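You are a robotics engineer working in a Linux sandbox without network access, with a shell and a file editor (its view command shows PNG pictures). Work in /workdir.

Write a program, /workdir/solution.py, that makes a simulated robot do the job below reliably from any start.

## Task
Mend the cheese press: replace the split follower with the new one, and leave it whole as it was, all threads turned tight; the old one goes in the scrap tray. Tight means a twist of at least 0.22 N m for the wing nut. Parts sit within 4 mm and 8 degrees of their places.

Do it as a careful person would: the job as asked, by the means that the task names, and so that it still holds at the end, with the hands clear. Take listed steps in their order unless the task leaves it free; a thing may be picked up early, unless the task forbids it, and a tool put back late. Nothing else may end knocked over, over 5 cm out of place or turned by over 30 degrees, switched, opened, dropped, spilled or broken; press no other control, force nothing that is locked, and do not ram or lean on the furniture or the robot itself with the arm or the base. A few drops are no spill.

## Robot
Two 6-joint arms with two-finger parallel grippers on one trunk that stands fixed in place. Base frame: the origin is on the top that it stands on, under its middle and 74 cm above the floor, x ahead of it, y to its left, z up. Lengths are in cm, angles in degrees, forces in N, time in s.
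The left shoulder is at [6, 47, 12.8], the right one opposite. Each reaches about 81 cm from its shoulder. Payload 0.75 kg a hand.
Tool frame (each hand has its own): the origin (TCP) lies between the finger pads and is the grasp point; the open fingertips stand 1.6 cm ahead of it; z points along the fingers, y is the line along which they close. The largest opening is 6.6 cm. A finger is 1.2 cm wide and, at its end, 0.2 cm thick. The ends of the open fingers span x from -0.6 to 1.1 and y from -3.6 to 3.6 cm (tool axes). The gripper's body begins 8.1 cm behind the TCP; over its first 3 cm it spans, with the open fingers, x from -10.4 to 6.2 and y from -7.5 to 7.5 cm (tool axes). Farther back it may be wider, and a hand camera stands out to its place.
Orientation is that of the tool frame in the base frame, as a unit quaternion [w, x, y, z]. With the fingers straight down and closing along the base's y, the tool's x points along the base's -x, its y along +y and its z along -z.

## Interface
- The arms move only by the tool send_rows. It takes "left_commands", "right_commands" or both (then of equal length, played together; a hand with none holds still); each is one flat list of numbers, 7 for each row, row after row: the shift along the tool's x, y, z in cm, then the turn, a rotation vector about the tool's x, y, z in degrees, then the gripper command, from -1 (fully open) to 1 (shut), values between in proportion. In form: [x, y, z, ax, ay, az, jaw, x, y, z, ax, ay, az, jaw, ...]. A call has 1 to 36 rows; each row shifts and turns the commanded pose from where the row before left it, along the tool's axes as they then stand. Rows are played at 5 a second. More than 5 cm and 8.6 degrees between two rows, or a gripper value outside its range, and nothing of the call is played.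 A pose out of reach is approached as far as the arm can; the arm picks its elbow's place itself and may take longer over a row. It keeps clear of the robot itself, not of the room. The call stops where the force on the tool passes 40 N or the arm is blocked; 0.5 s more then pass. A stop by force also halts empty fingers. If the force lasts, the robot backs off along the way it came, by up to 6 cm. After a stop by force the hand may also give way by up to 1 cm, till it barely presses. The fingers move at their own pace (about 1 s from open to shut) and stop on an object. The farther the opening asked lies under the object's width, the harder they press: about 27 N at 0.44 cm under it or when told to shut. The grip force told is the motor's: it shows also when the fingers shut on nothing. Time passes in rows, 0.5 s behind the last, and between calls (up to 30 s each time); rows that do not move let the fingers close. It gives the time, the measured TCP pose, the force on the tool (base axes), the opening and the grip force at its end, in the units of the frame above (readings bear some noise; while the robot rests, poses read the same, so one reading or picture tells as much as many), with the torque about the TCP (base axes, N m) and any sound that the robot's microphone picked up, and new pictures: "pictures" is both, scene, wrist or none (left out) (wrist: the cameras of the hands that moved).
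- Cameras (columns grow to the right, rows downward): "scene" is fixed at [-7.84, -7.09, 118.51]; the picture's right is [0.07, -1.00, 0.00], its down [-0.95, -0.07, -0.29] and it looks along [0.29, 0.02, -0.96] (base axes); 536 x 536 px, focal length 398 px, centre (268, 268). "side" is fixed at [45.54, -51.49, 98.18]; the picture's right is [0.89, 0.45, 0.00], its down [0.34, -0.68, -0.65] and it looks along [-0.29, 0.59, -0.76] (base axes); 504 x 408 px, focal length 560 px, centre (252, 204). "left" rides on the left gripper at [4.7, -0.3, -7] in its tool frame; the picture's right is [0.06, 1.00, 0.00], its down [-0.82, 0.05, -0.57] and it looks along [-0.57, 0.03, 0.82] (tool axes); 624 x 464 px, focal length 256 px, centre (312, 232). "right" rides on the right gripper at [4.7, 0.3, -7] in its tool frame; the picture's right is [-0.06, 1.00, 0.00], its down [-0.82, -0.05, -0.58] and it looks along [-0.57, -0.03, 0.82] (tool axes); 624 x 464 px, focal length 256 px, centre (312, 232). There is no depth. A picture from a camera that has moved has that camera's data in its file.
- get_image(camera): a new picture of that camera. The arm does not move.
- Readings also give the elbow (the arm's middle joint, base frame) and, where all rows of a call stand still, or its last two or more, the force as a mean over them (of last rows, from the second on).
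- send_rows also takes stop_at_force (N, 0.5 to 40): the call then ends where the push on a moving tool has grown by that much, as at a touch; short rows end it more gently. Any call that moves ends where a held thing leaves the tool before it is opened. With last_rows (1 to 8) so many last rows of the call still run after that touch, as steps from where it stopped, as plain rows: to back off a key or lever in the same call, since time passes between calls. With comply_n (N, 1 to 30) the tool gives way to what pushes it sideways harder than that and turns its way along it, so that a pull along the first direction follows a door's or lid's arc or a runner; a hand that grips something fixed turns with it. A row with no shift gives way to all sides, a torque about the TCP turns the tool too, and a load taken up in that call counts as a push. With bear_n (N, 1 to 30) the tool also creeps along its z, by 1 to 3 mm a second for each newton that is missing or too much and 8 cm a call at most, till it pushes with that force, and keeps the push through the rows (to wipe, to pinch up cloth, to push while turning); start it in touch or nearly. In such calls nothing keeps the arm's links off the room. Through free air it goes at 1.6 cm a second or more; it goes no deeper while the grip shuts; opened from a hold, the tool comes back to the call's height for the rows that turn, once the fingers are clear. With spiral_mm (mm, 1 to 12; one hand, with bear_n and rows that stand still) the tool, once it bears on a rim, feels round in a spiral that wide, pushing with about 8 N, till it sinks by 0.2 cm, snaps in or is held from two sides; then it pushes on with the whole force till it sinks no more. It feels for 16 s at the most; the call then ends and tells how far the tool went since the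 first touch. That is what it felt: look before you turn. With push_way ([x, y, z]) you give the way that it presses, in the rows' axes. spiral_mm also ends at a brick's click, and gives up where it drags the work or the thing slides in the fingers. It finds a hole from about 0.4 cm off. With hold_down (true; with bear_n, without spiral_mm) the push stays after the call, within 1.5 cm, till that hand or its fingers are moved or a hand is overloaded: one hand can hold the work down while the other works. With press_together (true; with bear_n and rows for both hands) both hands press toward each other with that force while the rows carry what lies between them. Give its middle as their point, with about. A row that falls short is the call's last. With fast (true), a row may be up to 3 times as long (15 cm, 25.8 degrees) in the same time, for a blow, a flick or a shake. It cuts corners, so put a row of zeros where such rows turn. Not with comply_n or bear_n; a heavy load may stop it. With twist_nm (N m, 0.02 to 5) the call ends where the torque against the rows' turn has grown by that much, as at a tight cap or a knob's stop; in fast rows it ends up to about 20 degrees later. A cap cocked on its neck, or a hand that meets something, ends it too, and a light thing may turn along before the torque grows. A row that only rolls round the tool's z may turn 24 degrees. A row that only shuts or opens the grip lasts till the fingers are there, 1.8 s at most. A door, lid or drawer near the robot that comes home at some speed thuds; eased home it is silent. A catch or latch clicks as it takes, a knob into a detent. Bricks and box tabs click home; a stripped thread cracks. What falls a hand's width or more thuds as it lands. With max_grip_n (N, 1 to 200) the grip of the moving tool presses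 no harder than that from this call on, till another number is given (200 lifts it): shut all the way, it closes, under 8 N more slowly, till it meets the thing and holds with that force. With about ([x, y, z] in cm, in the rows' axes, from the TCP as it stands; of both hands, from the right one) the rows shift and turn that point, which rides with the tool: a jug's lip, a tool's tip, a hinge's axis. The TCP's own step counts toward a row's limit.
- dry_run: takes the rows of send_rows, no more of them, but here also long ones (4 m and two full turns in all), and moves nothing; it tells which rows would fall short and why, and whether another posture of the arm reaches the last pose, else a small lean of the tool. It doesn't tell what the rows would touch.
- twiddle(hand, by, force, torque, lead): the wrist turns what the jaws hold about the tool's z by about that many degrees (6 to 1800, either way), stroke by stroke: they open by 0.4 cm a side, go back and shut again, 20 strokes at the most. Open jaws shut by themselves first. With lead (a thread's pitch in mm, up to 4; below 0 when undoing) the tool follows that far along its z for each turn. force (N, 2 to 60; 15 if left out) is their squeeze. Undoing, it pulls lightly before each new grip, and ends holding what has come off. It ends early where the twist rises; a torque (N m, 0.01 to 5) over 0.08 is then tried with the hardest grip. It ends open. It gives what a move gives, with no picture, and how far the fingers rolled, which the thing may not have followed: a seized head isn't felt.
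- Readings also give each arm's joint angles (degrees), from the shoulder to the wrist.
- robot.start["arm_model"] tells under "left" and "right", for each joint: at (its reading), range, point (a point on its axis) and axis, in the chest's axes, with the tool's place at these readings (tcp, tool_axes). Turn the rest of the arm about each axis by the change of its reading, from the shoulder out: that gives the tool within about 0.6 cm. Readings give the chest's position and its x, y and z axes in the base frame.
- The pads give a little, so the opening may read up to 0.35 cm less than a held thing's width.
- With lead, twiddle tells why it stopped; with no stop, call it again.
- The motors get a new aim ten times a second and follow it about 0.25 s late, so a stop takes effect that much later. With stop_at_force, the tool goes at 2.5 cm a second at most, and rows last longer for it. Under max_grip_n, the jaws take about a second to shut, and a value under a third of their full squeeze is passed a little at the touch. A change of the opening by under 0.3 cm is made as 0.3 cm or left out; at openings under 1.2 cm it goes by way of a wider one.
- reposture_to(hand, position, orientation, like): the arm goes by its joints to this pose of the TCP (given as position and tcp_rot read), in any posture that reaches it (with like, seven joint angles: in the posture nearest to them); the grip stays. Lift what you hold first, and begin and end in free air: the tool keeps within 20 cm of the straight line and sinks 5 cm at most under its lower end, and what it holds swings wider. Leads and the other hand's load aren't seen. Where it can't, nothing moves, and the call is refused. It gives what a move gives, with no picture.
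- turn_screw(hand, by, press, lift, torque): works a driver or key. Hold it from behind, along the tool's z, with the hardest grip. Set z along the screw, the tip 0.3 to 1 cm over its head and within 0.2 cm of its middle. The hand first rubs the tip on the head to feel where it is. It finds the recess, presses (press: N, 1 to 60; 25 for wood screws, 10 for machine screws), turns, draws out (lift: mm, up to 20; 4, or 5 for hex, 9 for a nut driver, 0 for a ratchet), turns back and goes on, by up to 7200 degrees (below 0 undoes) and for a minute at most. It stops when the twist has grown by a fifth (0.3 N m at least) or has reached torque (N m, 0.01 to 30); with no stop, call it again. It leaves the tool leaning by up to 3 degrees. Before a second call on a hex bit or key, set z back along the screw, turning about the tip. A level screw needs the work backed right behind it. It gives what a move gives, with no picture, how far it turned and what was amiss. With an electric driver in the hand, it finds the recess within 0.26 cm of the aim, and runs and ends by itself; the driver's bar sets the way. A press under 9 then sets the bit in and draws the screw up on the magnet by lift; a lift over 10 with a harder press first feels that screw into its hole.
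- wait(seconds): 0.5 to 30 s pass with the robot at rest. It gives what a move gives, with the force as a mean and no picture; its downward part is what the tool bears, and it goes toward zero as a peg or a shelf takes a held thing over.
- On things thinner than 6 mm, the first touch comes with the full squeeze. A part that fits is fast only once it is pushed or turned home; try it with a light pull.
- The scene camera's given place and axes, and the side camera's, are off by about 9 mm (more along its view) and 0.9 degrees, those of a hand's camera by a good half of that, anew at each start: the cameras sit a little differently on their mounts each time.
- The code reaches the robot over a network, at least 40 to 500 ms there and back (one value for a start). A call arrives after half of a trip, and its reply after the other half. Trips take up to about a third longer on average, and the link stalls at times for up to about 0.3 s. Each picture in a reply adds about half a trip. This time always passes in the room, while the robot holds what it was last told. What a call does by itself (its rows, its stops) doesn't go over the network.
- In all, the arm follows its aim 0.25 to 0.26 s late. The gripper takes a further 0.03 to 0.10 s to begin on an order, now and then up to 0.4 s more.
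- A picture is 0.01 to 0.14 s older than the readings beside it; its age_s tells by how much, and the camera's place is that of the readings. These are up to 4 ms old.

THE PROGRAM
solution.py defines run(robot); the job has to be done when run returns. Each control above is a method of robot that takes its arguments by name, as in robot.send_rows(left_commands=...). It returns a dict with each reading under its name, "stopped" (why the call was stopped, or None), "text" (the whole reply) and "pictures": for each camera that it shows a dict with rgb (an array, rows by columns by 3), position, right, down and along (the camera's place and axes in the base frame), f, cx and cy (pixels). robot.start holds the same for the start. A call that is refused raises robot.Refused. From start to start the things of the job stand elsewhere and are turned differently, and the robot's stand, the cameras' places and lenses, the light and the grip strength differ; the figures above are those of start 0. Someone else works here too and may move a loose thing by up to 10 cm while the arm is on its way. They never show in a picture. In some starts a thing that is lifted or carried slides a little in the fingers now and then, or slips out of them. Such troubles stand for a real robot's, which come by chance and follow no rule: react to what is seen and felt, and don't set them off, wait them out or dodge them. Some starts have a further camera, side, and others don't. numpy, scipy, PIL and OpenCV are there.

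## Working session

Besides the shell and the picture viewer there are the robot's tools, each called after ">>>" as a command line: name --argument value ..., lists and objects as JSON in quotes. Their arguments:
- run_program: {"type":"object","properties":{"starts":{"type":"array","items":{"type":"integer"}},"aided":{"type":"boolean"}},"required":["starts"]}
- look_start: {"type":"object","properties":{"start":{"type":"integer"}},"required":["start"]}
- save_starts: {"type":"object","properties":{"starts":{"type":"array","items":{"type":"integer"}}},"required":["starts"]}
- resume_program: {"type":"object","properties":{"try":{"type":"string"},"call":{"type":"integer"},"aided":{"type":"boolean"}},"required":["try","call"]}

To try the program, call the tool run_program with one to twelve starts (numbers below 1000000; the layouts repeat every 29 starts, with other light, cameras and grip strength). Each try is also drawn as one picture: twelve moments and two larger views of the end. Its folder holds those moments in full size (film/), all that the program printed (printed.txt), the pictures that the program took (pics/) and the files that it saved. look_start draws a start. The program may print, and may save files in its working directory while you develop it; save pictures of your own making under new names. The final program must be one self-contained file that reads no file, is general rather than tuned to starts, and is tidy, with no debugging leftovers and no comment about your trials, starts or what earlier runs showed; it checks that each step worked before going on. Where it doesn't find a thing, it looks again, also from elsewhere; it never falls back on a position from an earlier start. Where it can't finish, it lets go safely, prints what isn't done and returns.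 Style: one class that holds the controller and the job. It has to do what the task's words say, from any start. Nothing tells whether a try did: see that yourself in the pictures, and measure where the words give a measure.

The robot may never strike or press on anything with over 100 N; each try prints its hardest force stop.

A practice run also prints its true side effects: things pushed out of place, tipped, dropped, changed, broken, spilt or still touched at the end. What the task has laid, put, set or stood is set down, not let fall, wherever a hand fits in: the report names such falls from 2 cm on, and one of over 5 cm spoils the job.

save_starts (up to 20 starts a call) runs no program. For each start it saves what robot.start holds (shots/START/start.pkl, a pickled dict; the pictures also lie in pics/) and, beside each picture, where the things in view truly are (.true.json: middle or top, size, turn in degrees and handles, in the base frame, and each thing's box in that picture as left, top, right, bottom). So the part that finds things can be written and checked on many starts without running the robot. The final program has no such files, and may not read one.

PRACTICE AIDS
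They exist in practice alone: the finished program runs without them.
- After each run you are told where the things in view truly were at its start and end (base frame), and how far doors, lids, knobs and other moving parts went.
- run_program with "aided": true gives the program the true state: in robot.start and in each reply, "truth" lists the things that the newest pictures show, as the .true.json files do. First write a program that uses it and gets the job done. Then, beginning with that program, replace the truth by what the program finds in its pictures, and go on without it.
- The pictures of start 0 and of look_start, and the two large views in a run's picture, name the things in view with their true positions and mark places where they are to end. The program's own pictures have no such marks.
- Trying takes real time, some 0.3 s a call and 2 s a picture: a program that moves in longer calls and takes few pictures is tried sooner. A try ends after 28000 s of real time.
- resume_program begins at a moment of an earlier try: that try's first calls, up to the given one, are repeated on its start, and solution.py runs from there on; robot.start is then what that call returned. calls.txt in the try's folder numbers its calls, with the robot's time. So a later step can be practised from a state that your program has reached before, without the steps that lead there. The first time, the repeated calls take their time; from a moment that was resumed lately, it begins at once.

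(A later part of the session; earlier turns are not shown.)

```bash
cd /workdir; wc -l src/*.py dev/*.py; cat src/a_head.py src/b_model.py
```

```text
   344 src/a_head.py
   158 src/b_model.py
   167 src/c_see.py
   147 src/d_map.py
   119 src/e_move.py
   174 src/f_job.py
    16 dev/crops.py
    14 dev/ds.py
    20 dev/e1.py
    16 dev/e2.py
    23 dev/e3.py
    31 dev/e4.py
    13 dev/ed.py
    75 dev/exp_base.py
    62 dev/fing0.py
    27 dev/fing1.py
    64 dev/harness.py
    24 dev/lv.py
    20 dev/mont.py
     8 dev/nutlog.py
    10 dev/ov.py
     9 dev/plot.py
    26 dev/rp.py
    16 dev/t0.py
    28 dev/t1.py
    21 dev/t10.py
     9 dev/t11.py
    15 dev/t12.py
    29 dev/t2.py
    27 dev/t3.py
    13 dev/t4.py
    15 dev/t5.py
    24 dev/t6.py
    37 dev/t7.py
    20 dev/t8.py
    16 dev/t9.py
    11 dev/tl.py
    13 dev/tq.py
   135 dev/v0.py
    24 dev/x1.py
    18 dev/x2.py
  2038 total
"""Mend the cheese press: swap its split follower for the new one.

The wing nuts, the bar and the pusher block are set down on the table, the
split follower goes into the scrap tray, and the press is built up again round
the new one.

Arms, cameras and parts form one model with a common Kalman filter. Each picture
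corrects it: the model's outlines are fitted to the edges seen. That yields the
parts' places, how they sit in the fingers, and the errors of the arms' joints
and the cameras' mounts. Lengths are in cm; poses are 4 x 4 matrices.
"""
import itertools
from types import SimpleNamespace

import cv2
import numpy as np
from scipy import ndimage
from scipy.spatial import ConvexHull
from scipy.spatial.transform import Rotation

DEG = np.pi / 180
inv = np.linalg.inv
norm = np.linalg.norm

# The robot.
HANDS = ("left", "right")
JOINTS = [0, 1, 3, 4, 5, 6]  # which of the seven readings are real joints
STICTION = np.array([0.15, 0.6, 0.36, 0.14, 0.16, 0.17]) * DEG  # how far each joint trails its aim
JOINT_ERROR = np.array([0.8, 0.6, 0.8, 2.5, 2.5, 2.5]) * DEG
ROLL_LIMIT = 172.0
FULL_OPENING = 6.6
FINGERTIP = np.array([0.42, 0.0, 1.62])  # middle of the fingertips in the tool frame
LINK_LENGTH, LINK_RADIUS = 30.3, 3.0  # upper arm and forearm
HAND_LENGTH = 20.0  # wrist to TCP
WRIST_REACH = 58.6  # shoulder to wrist with the elbow still bent
HAND_OUTLINE = np.array([(x, side * y, z) for side in (1, -1) for x, y, z in (
    (6.2, 1, -7), (3, 4, -6), (3, 7.5, -6), (-3, 7.5, -6), (-3, 4, -6), (-7, 2.2, -8), (-10.6, 2.2, -8))])
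FINGERS_DOWN = np.diag([-1.0, 1.0, -1.0, 1.0])
REST = np.array([24.0, 0.0, 19.0])  # an idle hand's place, from its shoulder
MAST_FOOT, MAST_LEAN, MAST_RADIUS = (0, 0, 8.3), (0, -20 * DEG, 0), 2.2  # the trunk's camera mast
UNKNOWN_HEIGHT = 27.0  # allowed for whatever else stands on the table

# The press. Its x runs along the bar; a part's origin is the middle of its foot.
NUTS = ("first nut", "second nut")
FOLLOWERS = ("split follower", "new follower")
SEATS = {
    "pan": (0, 0, 3.0), "mould": (0, 0, 3.4), "split follower": (0, 0, 9.0),
    "new follower": (0, 0, 9.0), "block": (0, 0, 10.2), "bar": (0, 0, 15.2),
    "first nut": (10, 0, 17.0), "second nut": (-10, 0, 17.0),
}
STUD_TOP = 18.5
TRAY_FLOOR = 0.4
THREAD_PITCH, THREAD_TURNS = 0.125, 6.0
TIGHT_TORQUE, JAM_TORQUE = 0.36, 0.9  # N m

# Colours (RGB) in a picture exposed for the table top.
COLOURS = {
    "table": (200, 140, 85), "pale": (285, 240, 170), "wood": (232, 162, 92),
    "white": (280, 258, 228), "steel": (215, 198, 170), "dark": (100, 80, 60),
    "hole": (95, 62, 38), "brass": (160, 112, 40), "red": (205, 62, 52),
    "black": (38, 34, 30),
}
SHADES = np.array([0.0, -0.24, -0.75])  # log brightness of a top, a flank and a bore


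class Setback(Exception):
    """A step went wrong in a way that another go may put right."""


class Unfinished(Exception):
    """The job can't be completed."""


# --------------------------------------------------------------------- poses

def rigid(shift=(0, 0, 0), turn=(0, 0, 0)):
    pose = np.eye(4)
    pose[:3, :3] = cv2.Rodrigues(np.array(turn, float))[0]
    pose[:3, 3] = shift
    return pose


def upright(point, yaw=0.0):
    return rigid(point, (0, 0, yaw * DEG))


def carry(pose, points):
    return np.asarray(points, float) @ pose[:3, :3].T + pose[:3, 3]


def unit(vectors):
    return vectors / (norm(vectors, axis=-1, keepdims=True) + 1e-12)


def wrap(angle, period=360.0):
    return (angle + period / 2) % period - period / 2


def bearing(vector):
    return np.arctan2(vector[1], vector[0]) / DEG


def yaw_of(pose):
    return bearing(pose[:2, 0])


def tilt_of(pose):
    return np.arccos(np.clip(pose[2, 2], -1, 1)) / DEG


def turn_of(pose):
    return Rotation.from_matrix(pose[:3, :3]).as_rotvec()


def adjoint(pose):
    """Maps a small shift and turn in the pose's own axes to a twist in the base frame."""
    axes = pose[:3, :3]
    return np.block([[axes, np.cross(pose[:3, 3], axes.T).T], [np.zeros((3, 3)), axes]])


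def spread(shift, turn):
    """Standard deviations of a pose, from cm and degrees (one number or three each)."""
    return np.r_[np.broadcast_to(shift, 3), np.broadcast_to(turn, 3) * DEG]


def lattice(*axes):
    return np.stack(np.meshgrid(*axes, indexing="ij"), -1).reshape(-1, len(axes)).astype(float)


def steps(extent, step):
    """Evenly spaced values from -extent to extent."""
    return np.arange(-int(extent / step), int(extent / step) + 1) * step


def raised(pose, height):
    return rigid((0, 0, height)) @ pose


def stance(point, heading, lean=0.0):
    """The tool's pose with the fingertips at a point, its camera looking along `heading`."""
    return upright(point, heading) @ rigid(turn=(0, -lean * DEG, 0)) @ FINGERS_DOWN @ rigid(-FINGERTIP)


def to_polar(shoulder, pose):
    """A tool's pose as radius, azimuth, height, roll and two angles of tilt."""
    offset = pose[:2, 3] - shoulder[:2]
    local = inv(upright(pose[:3, 3], bearing(offset))) @ pose @ FINGERS_DOWN
    tilt = unit(np.cross((0, 0, 1), local[:3, 2])) * tilt_of(local)
    return np.r_[norm(offset), bearing(offset), pose[2, 3], yaw_of(rigid(turn=-tilt * DEG) @ local), tilt[:2]]


def from_polar(shoulder, polar):
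    radius, azimuth, height, roll, *tilt = polar
    return (upright((*shoulder[:2], 0), azimuth) @ rigid((radius, 0, height), np.r_[tilt, 0] * DEG)
            @ upright((0, 0, 0), roll) @ FINGERS_DOWN)


MAP_CORNER, MAP_SHAPE = np.array([-40, -64, 0]), (105, 129, 50)  # the workspace, in cells of 1 cm
MAP_POINTS = MAP_CORNER + lattice(range(MAP_SHAPE[0]), range(MAP_SHAPE[1]), [0])


def look_up(chart, points):
    """A flat or solid map's values at these points."""
    cells = np.moveaxis(points - MAP_CORNER, -1, 0)[:chart.ndim]
    return ndimage.map_coordinates(chart, cells, order=1, mode="nearest")


# -------------------------------------------------------------------- solids

def prism(colour, corners, traced=True):
    """A convex solid. Only the outlines of traced solids are sought in pictures."""
    corners = np.array(corners, float)
    planes = np.unique(ConvexHull(corners).equations.round(6), axis=0)
    on = abs(corners @ planes[:, :3].T + planes[:, 3]) < 1e-4
    lines = [(corners[i], corners[j]) for i, j in itertools.combinations(range(len(corners)), 2)
             if (on[i] & on[j]).sum() > 1]
    return SimpleNamespace(colour=colour, traced=traced, planes=planes, lines=lines)


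def box(colour, x, y, z, traced=True):
    return prism(colour, lattice(x, y, z), traced)


def drum(colour, radius, z, bore=0.0, at=(0, 0), traced=True):
    """An upright cylinder or tube."""
    return SimpleNamespace(colour=colour, traced=traced, planes=None, radius=radius, bore=bore,
                           z=np.array(z, float), at=np.array(at, float))


def finger_solids(opening):
    end = [(0.94, 0, 1.62), (-0.1, 0, 1.62), (0.94, 0.05, 1.62), (-0.1, 0.05, 1.62)]
    waist = [(1.48, 0.18, -1), (-0.9, 0.18, -1), (1.48, 1.1, -1), (-0.9, 1.1, -1)]
    root = [(2.6, 0.3, -5), (-2.3, 0.3, -5), (3.1, 4.5, -5), (-2.3, 4.5, -5)]
    return [prism("black", [(x, side * (opening / 2 + y), z) for x, y, z in corners], traced)
            for side in (1, -1) for corners, traced in ((end + waist, True), (waist + root, False))]


WING = [(0.62, 0.45), (0.62, 1.2), (1.5, 2.3), (1.85, 2.45), (2.2, 2.1), (2.1, 1.45), (1.3, 0.6)]
NUT = [drum("brass", 0.9, (0, 1.2), 0.43)] + [
    prism("brass", [(side * x, y, z) for x, z in WING for y in (-0.2, 0.2)]) for side in (1, -1)]
SOLIDS = {
    "mast": [drum("black", MAST_RADIUS, (0, 60), traced=False)],
    "stand": [drum("black", 4.8, (0, 8), traced=False)]
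    + [drum("black", radius, (0, height), at=(6, y), traced=False)
       for radius, height in ((10.5, 1), (7.5, 8), (5, 17)) for y in (47, -47)]
    + [box("black", (-14.5, 6), (y - 5.5, y + 5.5), (0, 7), traced=False) for y in (47, -47)],
    "tray": [box("red", (-8, 8), (-8, 8), (0, 2.5))],
    "base": [box("pale", (-12.5, 12.5), (-8, 8), (0, 2.9))]
    + [drum("hole", 0.35, (3, 3.9), at=at) for at in lattice((-5.07, 5.07), (-5.07, 5.07))]
    + [drum("steel", 0.4, (3, STUD_TOP - 0.08), at=(x, 0)) for x in (-10, 10)],
    "pan": [drum("steel", 6.6, (0, 1.6), 6.2), drum("dark", 6.2, (0, 0.4), traced=False)],
    "mould": [drum("white", 5.6, (0, 8), 5.2), drum("dark", 5.2, (0, 5.5), traced=False),
              drum("pale", 4.9, (0, 5.6), traced=False)],
    "split follower": [drum("dark", 5, (0, 1.2)), drum("dark", 1, (1.2, 3.1))],
    "new follower": [drum("pale", 5, (0, 1.2)), drum("pale", 1, (1.2, 3.1))],
    "block": [drum("wood", 2.4, (0.1, 4.87))],
    "bar": [box("wood", (-12.2, 12.2), (-1.6, 1.6), (0, 1.8))]
    + [drum("hole", 0.6, (1.79, 1.81), at=(x, 0)) for x in (-10, 10)],
    "first nut": NUT,
    "second nut": NUT,
}


def handling(length, breadth, height, tips, width, opening, entry, round_):
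    """A part's size; the fingertips' height over its foot, the width gripped and the opening
    to come with; and the height over the table at which its foot enters the press."""
    return SimpleNamespace(length=length, breadth=breadth, height=height, tips=tips, width=width,
                           opening=opening, entry=entry, round=round_)


PARTS = {
    **dict.fromkeys(NUTS, handling(4.4, 1.8, 2.5, 0.3, 1.8, 4.4, STUD_TOP, False)),
    **dict.fromkeys(FOLLOWERS, handling(10, 10, 3.1, 1.6, 2.0, 5.0, 11.4, True)),
    "bar": handling(24.4, 3.2, 1.8, 0.35, 3.2, 5.6, STUD_TOP, False),
    "block": handling(4.8, 4.8, 5.0, 3.0, 4.8, FULL_OPENING, 12.1, True),
}
TONES = np.log(np.array(list(COLOURS.values())) + 15.0)


def strike(solid, origin, ways):
    """Where rays first meet a solid: the distance, and the face as an index into SHADES."""
    if solid.planes is not None:
        facing = ways @ solid.planes[:, :3].T + 1e-12
        cuts = -(solid.planes[:, :3] @ origin + solid.planes[:, 3]) / facing
        entries = np.where(facing < 0, cuts, -np.inf)
        near, far = entries.max(1), np.where(facing > 0, cuts, np.inf).min(1)
        face = (solid.planes[entries.argmax(1), 2] < 0.6).astype(int)
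    else:
        offset = origin[:2] - solid.at
        flat = (ways[:, :2] ** 2).sum(1) + 1e-12
        middle = -ways[:, :2] @ offset / flat
        outer, inner = (np.sqrt(np.maximum(middle ** 2 - (offset @ offset - r * r) / flat, 0))
                        for r in (solid.radius, solid.bore))
        ends = (solid.z[:, None] - origin[2]) / (ways[:, 2] + 1e-12)
        near, far = np.maximum(ends.min(0), middle - outer), np.minimum(ends.max(0), middle + outer)
        in_bore = abs(near - middle) < inner
        face = np.where(in_bore, 2, near != ends.min(0))
        near = np.where(in_bore, middle + inner, near)
    return np.where((near < far) & (near > 0), near, np.inf), face


def outline(solid, eye, spacing):
    """Points and tangents on a solid's edges and flanks, `spacing` radians apart as seen from `eye`."""
    points, tangents = [], []
    if solid.planes is not None:
        lines = solid.lines
    else:
        lines = []
        offset = eye[:2] - solid.at
        if norm(offset) > solid.radius:
            for side in (1, -1):
                angle = bearing(offset) * DEG + side * np.arccos(solid.radius / norm(offset))
                foot = solid.at + solid.radius * np.array([np.cos(angle), np.sin(angle)])
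                lines.append([np.r_[foot, z] for z in solid.z])
        for radius, z in zip((solid.radius, solid.radius, solid.bore), solid.z[[0, 1, 1]]):
            if radius:
                count = np.clip(2 * np.pi * radius / spacing / norm(np.r_[offset, eye[2] - z]), 8, 90)
                angle = np.linspace(0, 2 * np.pi, int(count), endpoint=False)
                cos, sin = np.cos(angle), np.sin(angle)
                points.append(np.c_[solid.at + radius * np.c_[cos, sin], np.full_like(cos, z)])
                tangents.append(np.c_[-sin, cos, np.zeros_like(cos)])
    for a, b in lines:
        count = int(np.clip(norm(b - a) / spacing / norm((a + b) / 2 - eye), 1, 40))
        points.append(a + (np.arange(count)[:, None] + 0.5) / count * (b - a))
        tangents.append(np.tile(unit(b - a), (count, 1)))
    return np.vstack(points), np.vstack(tangents)


# ------------------------------------------------------------------ pictures

def camera_pose(picture):
    axes = np.array([picture["right"], picture["down"], picture["along"]]).T
    return rigid(picture["position"], Rotation.from_matrix(axes).as_rotvec())


def make_view(camera, picture):
    image = cv2.GaussianBlur(np.asarray(picture["rgb"], np.float32), (0, 0), 0.8) + 15
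    return SimpleNamespace(eye=camera + " eye", image=image, tones=np.log(image), focal=picture["f"],
                           centre=np.array([picture["cx"], picture["cy"]]) - 0.5,
                           size=np.array(image.shape[1::-1]))


def sample(image, pixels):
    """The image's colours at an (n, m, 2) array of pixels."""
    return cv2.remap(image, pixels.astype(np.float32), None, cv2.INTER_LINEAR,
                     borderMode=cv2.BORDER_REPLICATE)


def inside(view, pixels, margin=4):
    return ((pixels > margin) & (pixels < view.size - 1 - margin)).all(-1)


def subset(edges, keep):
    return SimpleNamespace(**{key: value[keep] for key, value in vars(edges).items()})


def nearest_edges(view, edges, reach):
    """Seeks across each outline point, within its `reach` in pixels, the step in colour that
    the model expects. Returns the distances in pixels and weights, 0 where there is none."""
    along = steps(reach.max() + 2.5, 0.5)
    line = np.sqrt(sample(view.image, edges.pixel[:, None] + along[:, None] * edges.normal[:, None]))
    change = 2 * (line[:, 4:] - line[:, :-4]) / line.mean(1, keepdims=True)
    rise = (change * unit(edges.step)[:, None]).sum(2)
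    along = along[3:-3]
    before, peak, after = rise[:, :-2], rise[:, 1:-1], rise[:, 2:]
    expected = 0.5 * norm(edges.step, axis=1)[:, None]
    found = (peak >= before) & (peak >= after) & (peak > 0.03 + 0.12 * expected) & (abs(along) < reach[:, None])
    merit = found * np.minimum(peak, 1.5 * expected) * np.exp(-(along / reach[:, None]) ** 2)
    best = np.arange(len(reach)), merit.argmax(1)
    curve = np.maximum(2 * peak[best] - before[best] - after[best], 1e-6)
    distance = along[best[1]] + 0.25 * (after[best] - before[best]) / curve
    return np.where(found[best], distance, 0), found[best] * np.minimum(peak[best] / 0.3, 1)


def likeness(view, edges, pixels, gap):
    """How well the picture shows the outline at each of many places (n, points, 2), up to 1."""
    weigh = np.array([[0.4, 0.4, 0.4], [4, -4, 0], [0, 3, -3]], np.float32).T  # hue counts most
    ahead = sample(view.tones, pixels + gap * edges.normal)
    behind = sample(view.tones, pixels - gap * edges.normal)
    seen, expected = (ahead - behind) @ weigh, edges.step @ weigh
    agreement = 2 * (seen * expected).sum(2) / ((seen ** 2).sum(2) + (expected ** 2).sum(1))
    return (np.maximum(agreement, 0) ** 2 * inside(view, pixels)).mean(1)


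class PressMender:
    """The controller and the job."""

    def __init__(self, robot):
        self.robot = robot
        start = robot.start
        chest = np.eye(4)
        chest[:3, :3], chest[:3, 3] = np.array(start["chest axes"]).T, start["chest position"]
        self.arms = {hand: self.describe_arm(start["arm_model"][hand], chest) for hand in HANDS}
        names = [hand + tail for hand in HANDS for tail in (" arm", "", " eye")] + ["scene eye", *SOLIDS]
        self.nodes = {name: SimpleNamespace(parent=None, local=np.eye(4), solids=[],
                                            slot=slice(6 * i, 6 * i + 6))
                      for i, name in enumerate(names)}
        self.covariance = 1e-10 * np.eye(6 * len(names))
        self.table = self.clutter = np.zeros(MAP_SHAPE[:2], bool)
        self.spots = {}
        self.turns = dict.fromkeys(NUTS, 0.0)  # how far each nut is backed off
        self.read(start)
        self.place("stand", None, np.eye(4), spread(0.01, 0.01))
        self.place("mast", "stand", rigid(MAST_FOOT, MAST_LEAN), spread(0.01, 0.01))
        self.place("scene eye", None, camera_pose(start["pictures"]["scene"]), spread((1, 1, 2), 0.8))
        for hand in HANDS:
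            mount = inv(self.pose(hand + " arm")) @ camera_pose(start["pictures"][hand])
            self.loosen(hand + " arm", JOINT_ERROR)
            self.place(hand, hand + " arm", np.eye(4), spread(0.08, 0.2))
            self.place(hand + " eye", hand, mount, spread(0.6, 0.35))

    # ------------------------------------------------------------ kinematics

    @staticmethod
    def describe_arm(model, chest):
        tool = rigid(model["tcp"], Rotation.from_matrix(np.array(model["tool_axes"]).T).as_rotvec())
        points = carry(chest, np.array(model["point"])[JOINTS])
        rest = np.array(model["at"])[JOINTS] * DEG
        return SimpleNamespace(
            points=points, axes=unit(np.array(model["axis"])[JOINTS] @ chest[:3, :3].T), rest=rest,
            tool=chest @ tool, shoulder=points[1], angles=rest, errors=np.zeros(6), lag=np.zeros(6),
            jaw=-1.0, opening=FULL_OPENING, force=np.zeros(3), twist=0.0)

    def forward(self, hand, angles):
        """The tool's pose at these joint angles, and each joint's twist in the base frame."""
        arm = self.arms[hand]
        pose, axes, points = np.eye(4), [], []
        for axis, point, angle in zip(arm.axes, arm.points, angles - arm.rest):
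            axes.append(pose[:3, :3] @ axis)
            points.append(carry(pose, point))
            joint = rigid(turn=axis * angle)
            joint[:3, 3] = point - joint[:3, :3] @ point
            pose = pose @ joint
        return pose @ arm.tool, np.c_[np.cross(points, axes), axes].T

    def inverse(self, hand, goal, angles):
        """The joint angles near `angles` that give the tool this pose."""
        for _ in range(12):
            pose, twists = self.forward(hand, angles)
            gap = inv(pose) @ goal
            change = np.linalg.lstsq(twists, adjoint(pose) @ np.r_[gap[:3, 3], turn_of(gap)], rcond=1e-5)[0]
            angles = angles + np.clip(change, -0.2, 0.2)
            if abs(change).max() < 1e-4:
                break
        return angles

    def read(self, reply):
        for hand, arm in self.arms.items():
            w, x, y, z = reply[hand + "_tcp_rot"]
            pose = rigid(reply[hand + "_position"], Rotation.from_quat([x, y, z, w]).as_rotvec())
            angles = np.array(reply[hand + "_joint angles"])[JOINTS] * DEG
            angles = (angles + self.inverse(hand, pose, angles)) / 2
            # What the joint errors don't explain holds only near the posture where it was seen.
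            kept = np.exp(-norm((angles - arm.angles) / np.array([25, 25, 25, 25, 25, 90]) / DEG))
            tool = self.nodes[hand]
            tool.local = rigid(kept * tool.local[:3, 3], kept * turn_of(tool.local))
            self.covariance[tool.slot] *= kept
            self.covariance[:, tool.slot] *= kept
            self.loosen(hand, np.sqrt(1 - kept ** 2) * spread(0.08, 0.2))
            arm.lag = arm.lag + arm.angles - angles
            arm.angles, arm.opening = angles, reply[hand + "_gripper_width"]
            arm.force, arm.twist = np.array(reply[hand + "_wrist_force"]), reply[hand + "_ft_torque"][2]
        return reply

    # ------------------------------------------------------------- the model

    def pose(self, name):
        """Where a hand, camera or part truly is, as far as known."""
        if name is None:
            return np.eye(4)
        if name.endswith(" arm"):
            arm = self.arms[name.split()[0]]
            return self.forward(name.split()[0], arm.angles + arm.errors)[0]
        return self.pose(self.nodes[name].parent) @ self.nodes[name].local

    def position(self, name):
        return self.pose(name)[:3, 3]

    def sensitivity(self, name):
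        """A node's twist in the base frame for a change in each of the filter's states."""
        if name is None:
            return np.zeros((6, len(self.covariance)))
        node = self.nodes[name]
        twists = self.sensitivity(node.parent)
        if name.endswith(" arm"):
            arm = self.arms[name.split()[0]]
            twists[:, node.slot] = self.forward(name.split()[0], arm.angles + arm.errors)[1]
        else:
            twists[:, node.slot] = adjoint(self.pose(name))
        return twists

    def family(self, name):
        """A node and all that rides on it."""
        return [name] + [member for child, node in self.nodes.items() if node.parent == name
                         for member in self.family(child)]

    def loosen(self, name, deviations):
        slot = self.nodes[name].slot
        self.covariance[slot, slot] += np.diag(deviations ** 2)

    def place(self, name, parent, local, deviations):
        """Sets a node anew, forgetting what was known of it."""
        node = self.nodes[name]
        node.parent, node.local, node.solids = parent, local, SOLIDS.get(name, [])
        self.covariance[node.slot] = self.covariance[:, node.slot] = 0
        self.loosen(name, deviations)

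    def hand_on(self, name, parent, deviations):
        """Lets a part ride on another parent from where it now is."""
        node, pose = self.nodes[name], self.pose(name)
        change = np.eye(len(self.covariance))
        change[node.slot] = inv(adjoint(pose)) @ (self.sensitivity(name) - self.sensitivity(parent))
        self.covariance = change @ self.covariance @ change.T
        node.parent, node.local = parent, inv(self.pose(parent)) @ pose
        self.loosen(name, deviations)

    def correct(self, change):
        for name, node in self.nodes.items():
            if name.endswith(" arm"):
                arm = self.arms[name.split()[0]]
                arm.errors = arm.errors + change[node.slot]
            else:
                node.local = node.local @ rigid(change[node.slot][:3], change[node.slot][3:])

    def assume(self, name, local, deviations):
        """Tells the filter how a part must sit on its parent, and how strictly in each direction."""
        node = self.nodes[name]
        gap = inv(node.local) @ local
        gain = self.covariance[:, node.slot] @ inv(self.covariance[node.slot, node.slot] + np.diag(deviations ** 2))
        self.correct(gain @ np.r_[gap[:3, 3], turn_of(gap)])
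        self.covariance = self.covariance - gain @ self.covariance[node.slot]

    def snapshot(self):
        return ([vars(item).copy() for item in (*self.nodes.values(), *self.arms.values())],
                self.covariance.copy())

    def restore(self, snapshot):
        for item, fields in zip((*self.nodes.values(), *self.arms.values()), snapshot[0]):
            vars(item).update(fields)
        self.covariance = snapshot[1].copy()
```

```bash
cd /workdir; cat src/c_see.py
```

```text
    # ---------------------------------------------------------------- seeing

    def picture(self, camera):
        for hand in HANDS:
            self.nodes[hand].solids = finger_solids(self.arms[hand].opening) if hand == camera else []
        return make_view(camera, self.robot.get_image(camera=camera)["pictures"][camera])

    def project(self, view, points):
        seen = carry(inv(self.pose(view.eye)), points)
        return seen[..., :2] / np.maximum(seen[..., 2:], 1e-3) * view.focal + view.centre

    def rays(self, view, pixels):
        return unit(np.c_[(pixels - view.centre) / view.focal, np.ones(len(pixels))]
                    @ self.pose(view.eye)[:3, :3].T)

    def render(self, view, pixels, names):
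        """The distance and tone that the model shows at these pixels; the table lies behind all."""
        eye, ways = self.position(view.eye), self.rays(view, pixels)
        depth, tone = np.full(len(ways), np.inf), np.tile(TONES[0], (len(ways), 1))
        for name in names:
            back = inv(self.pose(name))
            for solid in self.nodes[name].solids:
                distance, face = strike(solid, carry(back, eye), ways @ back[:3, :3].T)
                nearer = distance < depth
                depth[nearer] = distance[nearer]
                shade = SHADES[face[nearer], None] * (solid.colour not in ("black", "brass"))
                tone[nearer] = TONES[list(COLOURS).index(solid.colour)] + shade
        return depth, tone

    def edges(self, view, names, hiding=None, spacing=4):
        """The points of these things' outlines that a view should show."""
        eye = self.position(view.eye)
        points, tangents, owners = [np.zeros((0, 3))], [np.zeros((0, 3))], []
        for name in names:
            pose = self.pose(name)
            for solid in self.nodes[name].solids:
                if solid.traced:
                    point, tangent = outline(solid, carry(inv(pose), eye), spacing / view.focal)
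                    points.append(carry(pose, point))
                    tangents.append(tangent @ pose[:3, :3].T)
                    owners += [name] * len(point)
        point = np.vstack(points)
        pixel = self.project(view, point)
        normal = unit(self.project(view, point + 0.01 * np.vstack(tangents)) - pixel) @ [[0, 1], [-1, 0]]
        edges = subset(SimpleNamespace(point=point, pixel=pixel, normal=normal, owner=np.array(owners, str)),
                       inside(view, pixel))
        probes = np.vstack([edges.pixel + side * edges.normal for side in (0, 1.5, -1.5)])
        depth, tone = self.render(view, probes, hiding or list(self.nodes))
        count = len(edges.pixel)
        edges.step = tone[count:2 * count] - tone[2 * count:]
        shiny = np.isin(edges.owner, NUTS)[:, None]  # brass may look dark or bright
        edges.step -= 0.9 * shiny * edges.step.mean(1, keepdims=True)
        shown = depth[:count] > norm(edges.point - eye, axis=1) - 0.01
        return subset(edges, shown & (norm(edges.step, axis=1) > 0.15))

    def slopes(self, view, edges):
        """How far each outline point moves across itself, in pixels, for a change in each state."""
        eye = self.pose(view.eye)
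        seen = carry(inv(eye), edges.point)
        across = edges.normal * view.focal / seen[:, 2:]
        gradient = np.c_[across, -(across * seen[:, :2]).sum(1) / seen[:, 2]] @ eye[:3, :3].T
        per_twist = np.c_[gradient, np.cross(edges.point, gradient)]
        slopes = -per_twist @ self.sensitivity(view.eye)
        for name in set(edges.owner):
            own = edges.owner == name
            slopes[own] += per_twist[own] @ self.sensitivity(name)
        return slopes

    def fit(self, view, names=None):
        """Corrects the model by a picture. Returns the share of each thing's outline that was found."""
        names = names or list(self.nodes)
        prior, total = inv(self.covariance), np.zeros(len(self.covariance))
        for limit in (14, 8, 5, 3, 3):
            edges = self.edges(view, names)
            if not len(edges.point):
                return {}
            slopes = self.slopes(view, edges)
            reach = np.clip(3 * np.sqrt(((slopes @ self.covariance) * slopes).sum(1)), 3, limit)
            distance, strength = nearest_edges(view, edges, reach)
            miss = distance
            for scale in np.geomspace(1, 0.22, 6):
                weighted = slopes.T * (strength / 4 / (1 + (miss / (scale * reach)) ** 2) ** 2)
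                information = weighted @ slopes + prior
                change = np.linalg.solve(information, weighted @ distance - prior @ total)
                miss = distance - slopes @ change
            self.correct(change)
            total += change
        covariance = inv(information)
        self.covariance = (covariance + covariance.T) / 2
        found = (strength > 0) & (abs(miss) < 1.2)
        weight = np.minimum(norm(edges.step, axis=1), 0.8)
        return {str(name): np.average(found[edges.owner == name], weights=weight[edges.owner == name])
                for name in set(edges.owner)}

    def lock_on(self, view, names, moves):
        """Tries many rigid moves of an outline, and lets the filter account for the best one."""
        edges = self.edges(view, names, spacing=10)
        if len(edges.point) < 10:
            return
        pixels = self.project(view, np.array([carry(move, edges.point) for move in moves]))
        distance = ((pixels[likeness(view, edges, pixels, 3).argmax()] - edges.pixel) * edges.normal).sum(1)
        slopes = self.slopes(view, edges)
        self.correct(np.linalg.solve(slopes.T @ slopes + 100 * inv(self.covariance), slopes.T @ distance))

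    def calibrate_camera(self, hand, view):
        """Finds how a hand's camera sits on its mount, from the fingers in its picture."""
        before = self.snapshot()
        shifts = lattice(steps(1.8, 0.15), steps(1.8, 0.15), steps(1.8, 0.25)) @ self.pose(view.eye)[:3, :3].T
        self.lock_on(view, [hand], [rigid(shift) for shift in shifts])
        if self.fit(view, [hand]).get(hand, 0) > 0.7:
            return True
        self.restore(before)
        return False

    def candidates(self, view, name, places, yaws, count=4):
        """The likeliest upright poses of a thing, with all that rides on it, among these places and yaws."""
        node, family, scores = self.nodes[name], self.family(name), []
        local, middle = node.local, places.mean(0)
        for yaw in yaws:
            node.local = inv(self.pose(node.parent)) @ upright(middle, yaw)
            edges = self.edges(view, family, family, spacing=6)
            edges = subset(edges, slice(None, None, len(edges.point) // 90 + 1))
            pixels = self.project(view, edges.point + (places - middle)[:, None])
            scores.append(likeness(view, edges, pixels, 2.5) if len(edges.point) else np.zeros(len(places)))
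        node.local = local
        best, poses = np.max(scores, 0), []
        for _ in range(count):
            index = best.argmax()
            if best[index] > 0:
                poses.append((upright(places[index], yaws[np.argmax(scores, 0)[index]]), best[index]))
            best[norm(places - places[index], axis=1) < 4] = 0
        return poses

    def find(self, view, name):
        """Seeks the press, the tray or a follower all over the table."""
        places = lattice(np.arange(-35, 50, 0.8), steps(44, 0.8), [0])
        places = places[inside(view, self.project(view, places))]
        yaws = np.arange(0, {"base": 180, "tray": 90}.get(name, 1), 7.5)
        before = self.snapshot()
        self.place(name, None, np.eye(4), spread(1, 1))
        for pose, _ in self.candidates(view, name, places, yaws):
            self.restore(before)
            self.place(name, None, pose, spread((10, 10, 0.01), (0.02, 0.02, 10)))
            if self.fit(view, self.family(name)).get(name, 0) > 0.45:
                return True
        self.restore(before)
        return False

    def look(self, hand):
        """Takes a picture and brings the model up to date. Returns how well each thing was seen."""
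        view = self.picture(hand)
        for name in ("base", "tray", *PARTS):
            if self.nodes[name].parent is None:
                self.loosen(name, spread((0.1, 0.1, 0.001), (0.001, 0.001, 0.4)))
        if self.held(hand):
            self.loosen(self.held(hand), spread(0.1, 1))
        return self.fit(view)

    def first_look(self, hand):
        """A look with an arm whose errors are still unknown."""
        view = self.picture(hand)
        eye = self.pose(view.eye)
        turns = lattice(steps(10, 0.8), steps(10, 0.8), steps(6, 3)) * DEG
        things = [name for name in SOLIDS if self.nodes[name].solids]
        self.lock_on(view, things, [eye @ rigid(turn=turn) @ inv(eye) for turn in turns])
        return self.fit(view)
```

```bash
cd /workdir; cat src/d_map.py src/e_move.py
```

```text
    # -------------------------------------------------------------- planning

    def chart(self, views):
        """Maps the table top, and what else stands on it, by the wood's colour."""
        shape = MAP_SHAPE[:2]
        table, foreign = np.zeros(shape, bool), np.zeros(shape, bool)
        sure = (norm(MAP_POINTS - self.position("base"), axis=1) < 20).reshape(shape)
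        for view in views:
            eye, pixels = self.position(view.eye), self.project(view, MAP_POINTS)
            shown = inside(view, pixels) & np.isinf(self.render(view, pixels, self.nodes)[0])
            shown &= norm(MAP_POINTS - eye, axis=1) < 1.35 * eye[2]
            shown = ndimage.binary_erosion(shown.reshape(shape), iterations=2, border_value=1)
            warmth = sample(view.tones, pixels.reshape(*shape, 2)) @ [1, 0, -1]
            if (shown & sure).sum() > 30:
                warmth /= np.percentile(warmth[shown & sure], 65)
                table |= ndimage.binary_opening(shown & (warmth > 0.8) & (warmth < 1.5), np.ones((4, 4)))
                patches = ndimage.label(table)[0]
                table &= np.bincount(patches.ravel())[patches] > 100
                foreign |= shown & (warmth < 0.55)
                sure = table
        hull = cv2.convexHull(cv2.findNonZero(table.astype(np.uint8)))
        top = cv2.fillConvexPoly(np.zeros(shape, np.uint8), hull, 1)
        clutter = top & foreign & ~table
        for change, size in ((cv2.MORPH_CLOSE, 3), (cv2.MORPH_OPEN, 5), (cv2.MORPH_CLOSE, 17)):
            clutter = cv2.morphologyEx(clutter, change, np.ones((size, size), np.uint8))
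        self.table, self.clutter = top > clutter, clutter > 0

    def heights(self, without):
        """How high things stand over each cell of the table, one of them left out."""
        heights, sky = UNKNOWN_HEIGHT * self.clutter.ravel(), np.array([0, 0, 1e4])
        for name in SOLIDS:
            back = inv(self.pose(name))
            near = np.flatnonzero((norm(carry(back, MAP_POINTS)[:, :2], axis=1) < 16) | (name == "stand"))
            for solid in self.nodes[name].solids if name not in (without, "mast") else []:
                for corner in lattice((-0.25, 0.25), (-0.25, 0.25), [0]):
                    ways = unit(MAP_POINTS[near] + corner - sky)
                    distance = strike(solid, carry(back, sky), ways @ back[:3, :3].T)[0]
                    heights[near] = np.maximum(heights[near], sky[2] + distance * ways[:, 2])
        return heights.reshape(MAP_SHAPE[:2])

    def room(self, without):
        """The distance from each cell of the workspace to the nearest obstacle."""
        heights = self.heights(without)
        heights[:, [0, -1]] = np.inf
        room = ndimage.distance_transform_edt(np.arange(MAP_SHAPE[2]) > heights[..., None] + 0.5)
        cells = carry(inv(self.pose("mast")), MAP_CORNER + lattice(*map(range, MAP_SHAPE)))
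        return np.minimum(room, norm(cells[:, :2], axis=1).reshape(MAP_SHAPE) - MAST_RADIUS)

    def footprint(self, name):
        """Points on the rim of a part's foot, and its middle."""
        part = PARTS[name]
        points = lattice(np.linspace(-0.5, 0.5, 9), (-0.5, 0, 0.5), [0])
        return (unit(points) / 2 if part.round else points) * (part.length, part.breadth, 0)

    def clearance(self, hand, poses, room, load=()):
        """How near the hand, its arm and these further points come to anything, at each pose."""
        shoulder = self.arms[hand].shoulder
        points = np.array([(0, 0, -HAND_LENGTH), *HAND_OUTLINE, *load])
        points = np.einsum("nij,pj->pni", poses[:, :3, :3], points) + poses[:, :3, 3]
        half = (points[0] - shoulder) / 2
        upward = unit([0, 0, 1] - unit(half) * unit(half)[:, 2:])
        bend = upward * np.sqrt(np.maximum(LINK_LENGTH ** 2 - (half ** 2).sum(1, keepdims=True), 0))
        links = np.array([shoulder + (1 + t) * half + (1 - abs(t)) * bend for t in np.linspace(-0.5, 1, 10)])
        return np.minimum(look_up(room, points).min(0), look_up(room, links).min(0) - LINK_RADIUS)

    def strain(self, hand, points, heading, lean, room, rise):
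        """How awkward it is to work with the fingertips at each of these points, and `rise` above."""
        pose, offsets = stance((0, 0, 0), heading, lean), points - self.arms[hand].shoulder
        poses = np.tile(pose, (len(points), 1, 1))
        poses[:, :3, 3] += points
        gap = self.clearance(hand, poses, room)
        reach = norm(offsets + carry(pose, (0, 0, -HAND_LENGTH)) + (0, 0, rise), axis=1)
        azimuth = bearing(offsets.T)
        roll = abs(wrap(heading - azimuth))
        cost = (np.maximum(abs(reach - 36) - 13, 0) ** 2 / 25 + np.maximum(5 - gap, 0) ** 3 / 2
                + (roll / 100) ** 4 + (azimuth / 140) ** 4 + lean / 5)
        possible = (reach < WRIST_REACH) & (roll < (40 if lean else 167)) & (abs(azimuth) < 160) & (gap > 0.3)
        return np.where(possible, cost, np.inf)

    def route(self, name, goal):
        """Chooses the hand, the grasp and the pose with which a part best goes to its goal:
        the "press", the "tray", the "table", or a "relay" spot that both hands reach."""
        part, pose, room = PARTS[name], self.pose(name), self.room(name)
        tips, circle = np.array([0, 0, part.tips]), np.arange(-180, 180, 15.0)
        parent, fixed = {"press": "base", "tray": "tray"}.get(goal), goal == "press" and name == "bar"
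        if parent:
            points = carry(self.pose(parent), [self.seat(name) if goal == "press" else (0, 0, TRAY_FLOOR)])
            crowding = np.zeros((len(circle), 1))
        else:
            points, crowding = self.free_spots(name, circle)
        grips = circle if part.round else np.array([0.0, 180.0])
        headings = yaw_of(self.pose("base")) + grips if fixed else circle

        def strains(hand, feet, headings, lean):
            rise = part.entry + 1.5 - feet[0, 2] if feet[0, 2] > 6 else 6
            return np.array([self.strain(hand, feet + tips, heading, lean, room, rise) for heading in headings])

        if not len(points):
            return None
        leans = (0, 7, 14, 21) if name in FOLLOWERS else (0,)
        puts = {(hand, lean): strains(hand, points, headings, lean) for hand in HANDS for lean in leans}
        best = SimpleNamespace(cost=np.inf)
        for (hand, lean), put in puts.items():
            take = strains(hand, pose[None, :3, 3], yaw_of(pose) + grips, lean)
            cost = put + take if fixed else put + take.min() + crowding
            if goal == "relay":
                cost = cost + np.min([other.min(0) for key, other in puts.items() if key[0] != hand], 0)
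            i, j = np.unravel_index(cost.argmin(), cost.shape)
            if cost[i, j] < best.cost:
                grip = grips[i if fixed else take.argmin()]
                best = SimpleNamespace(cost=cost[i, j], hand=hand, grasp=stance(tips, grip, lean), parent=parent,
                                       local=inv(self.pose(parent)) @ upright(points[j], headings[i] - grip))
        if np.isinf(best.cost):
            return None
        if not parent:
            self.spots[name] = best.local
        return best

    def free_spots(self, name, yaws):
        """Points on the table, and how crowded the part would lie there at each of these yaws."""
        free = self.table & (self.heights(name) < 0.3)
        for other, pose in self.spots.items():
            if other != name:
                extent = np.array([PARTS[other].length, PARTS[other].breadth]) / 2
                free &= (abs(carry(inv(pose), MAP_POINTS)[:, :2]) > extent).any(1).reshape(free.shape)
        margins = ndimage.distance_transform_edt(free)
        points = MAP_POINTS[(margins.ravel() > 3) & (MAP_POINTS.sum(1) % 2 == 0)]
        margin = np.array([look_up(margins, points[:, None] + carry(upright((0, 0, 0), yaw), self.footprint(name))).min(1)
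                           for yaw in yaws])
        cost = np.maximum(5.5 - margin, 0) ** 2 / 2 + norm(points - self.position("base"), axis=1) / 20
        return points, np.where(margin > 1.5, cost, np.inf)

    def window(self, nut):
        """The hand for a nut, and the middle heading of the half turn that it best rolls through."""
        room, point, options = self.room(nut), carry(self.pose("base"), [SEATS[nut]]), []
        for hand, roll in itertools.product(HANDS, steps(75, 7.5)):
            heading = bearing(point[0] - self.arms[hand].shoulder) + roll
            cost = sum(self.strain(hand, point, heading + turn, 0, room, 3.5)[0] for turn in steps(90, 15))
            options.append((cost, hand, heading))
        cost, hand, heading = min(options)
        if np.isinf(cost):
            raise Unfinished(f"the {nut} is out of reach")
        return hand, heading

    def nearest_hand(self, name):
        return min(HANDS, key=lambda hand: norm(self.position(name) - self.arms[hand].shoulder))

    # ---------------------------------------------------------------- moving

    def held(self, hand):
        return next((name for name in PARTS if self.nodes[name].parent == hand), None)

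    def send(self, hand, moves, **options):
        """Plays rows of shift and turn with the present grip. Returns why they were stopped, or None."""
        arm, stopped = self.arms[hand], None
        rows = [[*move, arm.jaw] for move in moves]
        while rows and not stopped:
            commands, rows = np.ravel(rows[:36]).tolist(), rows[36:]
            stopped = self.read(self.robot.send_rows(**{hand + "_commands": commands}, **options))["stopped"]
        if stopped:
            arm.lag = np.zeros(6)
        name = self.held(hand)
        if name and arm.opening < PARTS[name].width - 0.9:
            self.hand_on(name, None, spread(1, 10))
            raise Setback(f"the {name} slipped out of the fingers")
        return stopped

    def grip(self, hand, opening):
        arm = self.arms[hand]
        jaw = 1 - 2 * opening / FULL_OPENING
        if jaw != arm.jaw:
            arm.jaw = jaw
            self.send(hand, np.zeros((2, 6)))

    def roll(self, hand, angle, pace=22.5, **options):
        """Turns the hand about its fingers, counter-clockwise from above."""
        joint = self.arms[hand].angles[5] / DEG
        angle = np.clip(joint + angle, -ROLL_LIMIT, ROLL_LIMIT) - joint
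        count = int(abs(angle) / pace) + 1
        return self.send(hand, [(0, 0, 0, 0, 0, -angle / count)] * count, **options)

    def follow(self, hand, poses, **options):
        """Leads the tool through these poses. Until it is there, each joint's aim runs ahead by
        what friction holds it back."""
        arm = self.arms[hand]
        stiction = STICTION * [1, norm((poses[-1][:3, 3] - arm.shoulder)[:2]) / 38, 1, 1, 1, 1]
        angles, lead = arm.angles, np.clip(arm.lag, -stiction, stiction) / 2
        aims = [angles + lead]
        for pose in poses:
            goal = self.inverse(hand, pose @ inv(self.nodes[hand].local), angles + arm.errors) - arm.errors
            angles, lead = goal, np.clip(lead + 8 * (goal - angles), -stiction, stiction)
            aims.append(angles + lead)
        arm.lag = angles - arm.angles
        aims = [self.forward(hand, aim)[0] for aim in (*aims, aims[-1], angles)]
        moves = [inv(a) @ b for a, b in zip(aims, aims[1:])]
        return self.send(hand, [np.r_[move[:3, 3], turn_of(move) / DEG] for move in moves], **options)

    def path(self, hand, corners, pace):
        """Poses `pace` apart through these polar corners, each no higher than the arm reaches there."""
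        shoulder, poses = self.arms[hand].shoulder, []
        for a, b in zip(corners, corners[1:]):
            radius, azimuth, height, roll, *tilt = b - a
            length = norm([radius, azimuth * DEG * max(a[0], b[0]), height])
            swing = abs(azimuth) * np.sin(max(norm(a[4:]), norm(b[4:])) * DEG)
            count = int(max(length / pace, (norm([azimuth + roll, *tilt]) + swing) / 7)) + 1
            poses += [from_polar(shoulder, self.within_reach(hand, polar)) for polar in np.linspace(a, b, count + 1)[1:]]
        return poses

    def within_reach(self, hand, polar):
        shoulder = self.arms[hand].shoulder
        wrist = carry(from_polar(shoulder, polar), (0, 0, -HAND_LENGTH)) - shoulder
        highest = np.sqrt(max((WRIST_REACH + 0.3) ** 2 - wrist[:2] @ wrist[:2], 100))
        return polar - [0, 0, max(wrist[2] - highest, 0), 0, 0, 0]

    def move(self, hand, goal, pace=2.5, **options):
        shoulder = self.arms[hand].shoulder
        corners = [to_polar(shoulder, self.pose(hand)), to_polar(shoulder, goal)]
        return self.follow(hand, self.path(hand, corners, pace), **options)

    def rise(self, hand, height, pace=2.5, **options):
        return self.move(hand, raised(self.pose(hand), height), pace, **options)

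    def settle(self, hand, goal, tolerance, lever=3.0, **options):
        """Moves in free air until the fingertips, and points `lever` to either side of them, are
        within `tolerance` of their goal (in height, within 0.15)."""
        points = FINGERTIP + lattice((-lever, lever), [0], [0])
        for _ in range(9):
            gaps = carry(goal, points) - carry(self.pose(hand), points)
            if norm(gaps[:, :2], axis=1).max() < tolerance and abs(gaps[:, 2]).max() < 0.15:
                return
            if self.move(hand, goal, 1.5, **options):
                break
        if abs(self.position(hand) - goal[:3, 3]).max() > tolerance + 0.25:
            raise Setback(f"the {hand} hand met something")

    def travel(self, hand, goal):
        """Goes up, across and down, by the shortest way that keeps hand and load clear."""
        shoulder, name = self.arms[hand].shoulder, self.held(hand)
        room, pace = self.room(name), 2.5 if name else 3.2
        points = FINGERTIP + lattice([0], (-3.5, 0, 3.5), [0])
        if name:
            points = np.vstack([points, carry(self.nodes[name].local, self.footprint(name))])
        start, end = to_polar(shoulder, self.pose(hand)), to_polar(shoulder, goal)
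        ways = []
        for height, radius in itertools.product(np.arange(max(start[2], end[2]), 38, 3), (np.inf, 42, 30)):
            a, b = (np.r_[polar[:2], height, polar[3:]] for polar in (start, end))
            drawn_in = [np.r_[radius, polar[1:]] for polar in (a, b) if polar[0] > radius]
            corners = [self.within_reach(hand, polar) for polar in (a, *drawn_in, b)]
            poses = self.path(hand, corners, pace)
            gaps = self.clearance(hand, np.array(poses), room, points)
            ways.append(((np.maximum(4 - gaps, 0) ** 3).sum() + (len(poses) + height) / 10, corners))
        corners = min(ways, key=lambda way: way[0])[1] if ways else []
        stopped = self.follow(hand, self.path(hand, [start, *corners, self.within_reach(hand, end)], pace))
        if stopped or norm((self.pose(hand) - goal)[:2, 3]) > 2.5:
            raise Setback(f"the {hand} hand was held up on its way")

    def rest(self, hand):
        goal = rigid(self.arms[hand].shoulder + REST) @ FINGERS_DOWN
        if norm((self.pose(hand) - goal)[:3, 3]) > 4:
            self.travel(hand, goal)

    def reach(self, hand, goal):
        """Travels once the other hand is out of the way."""
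        self.rest(HANDS[hand == "left"])
        self.travel(hand, goal)
```

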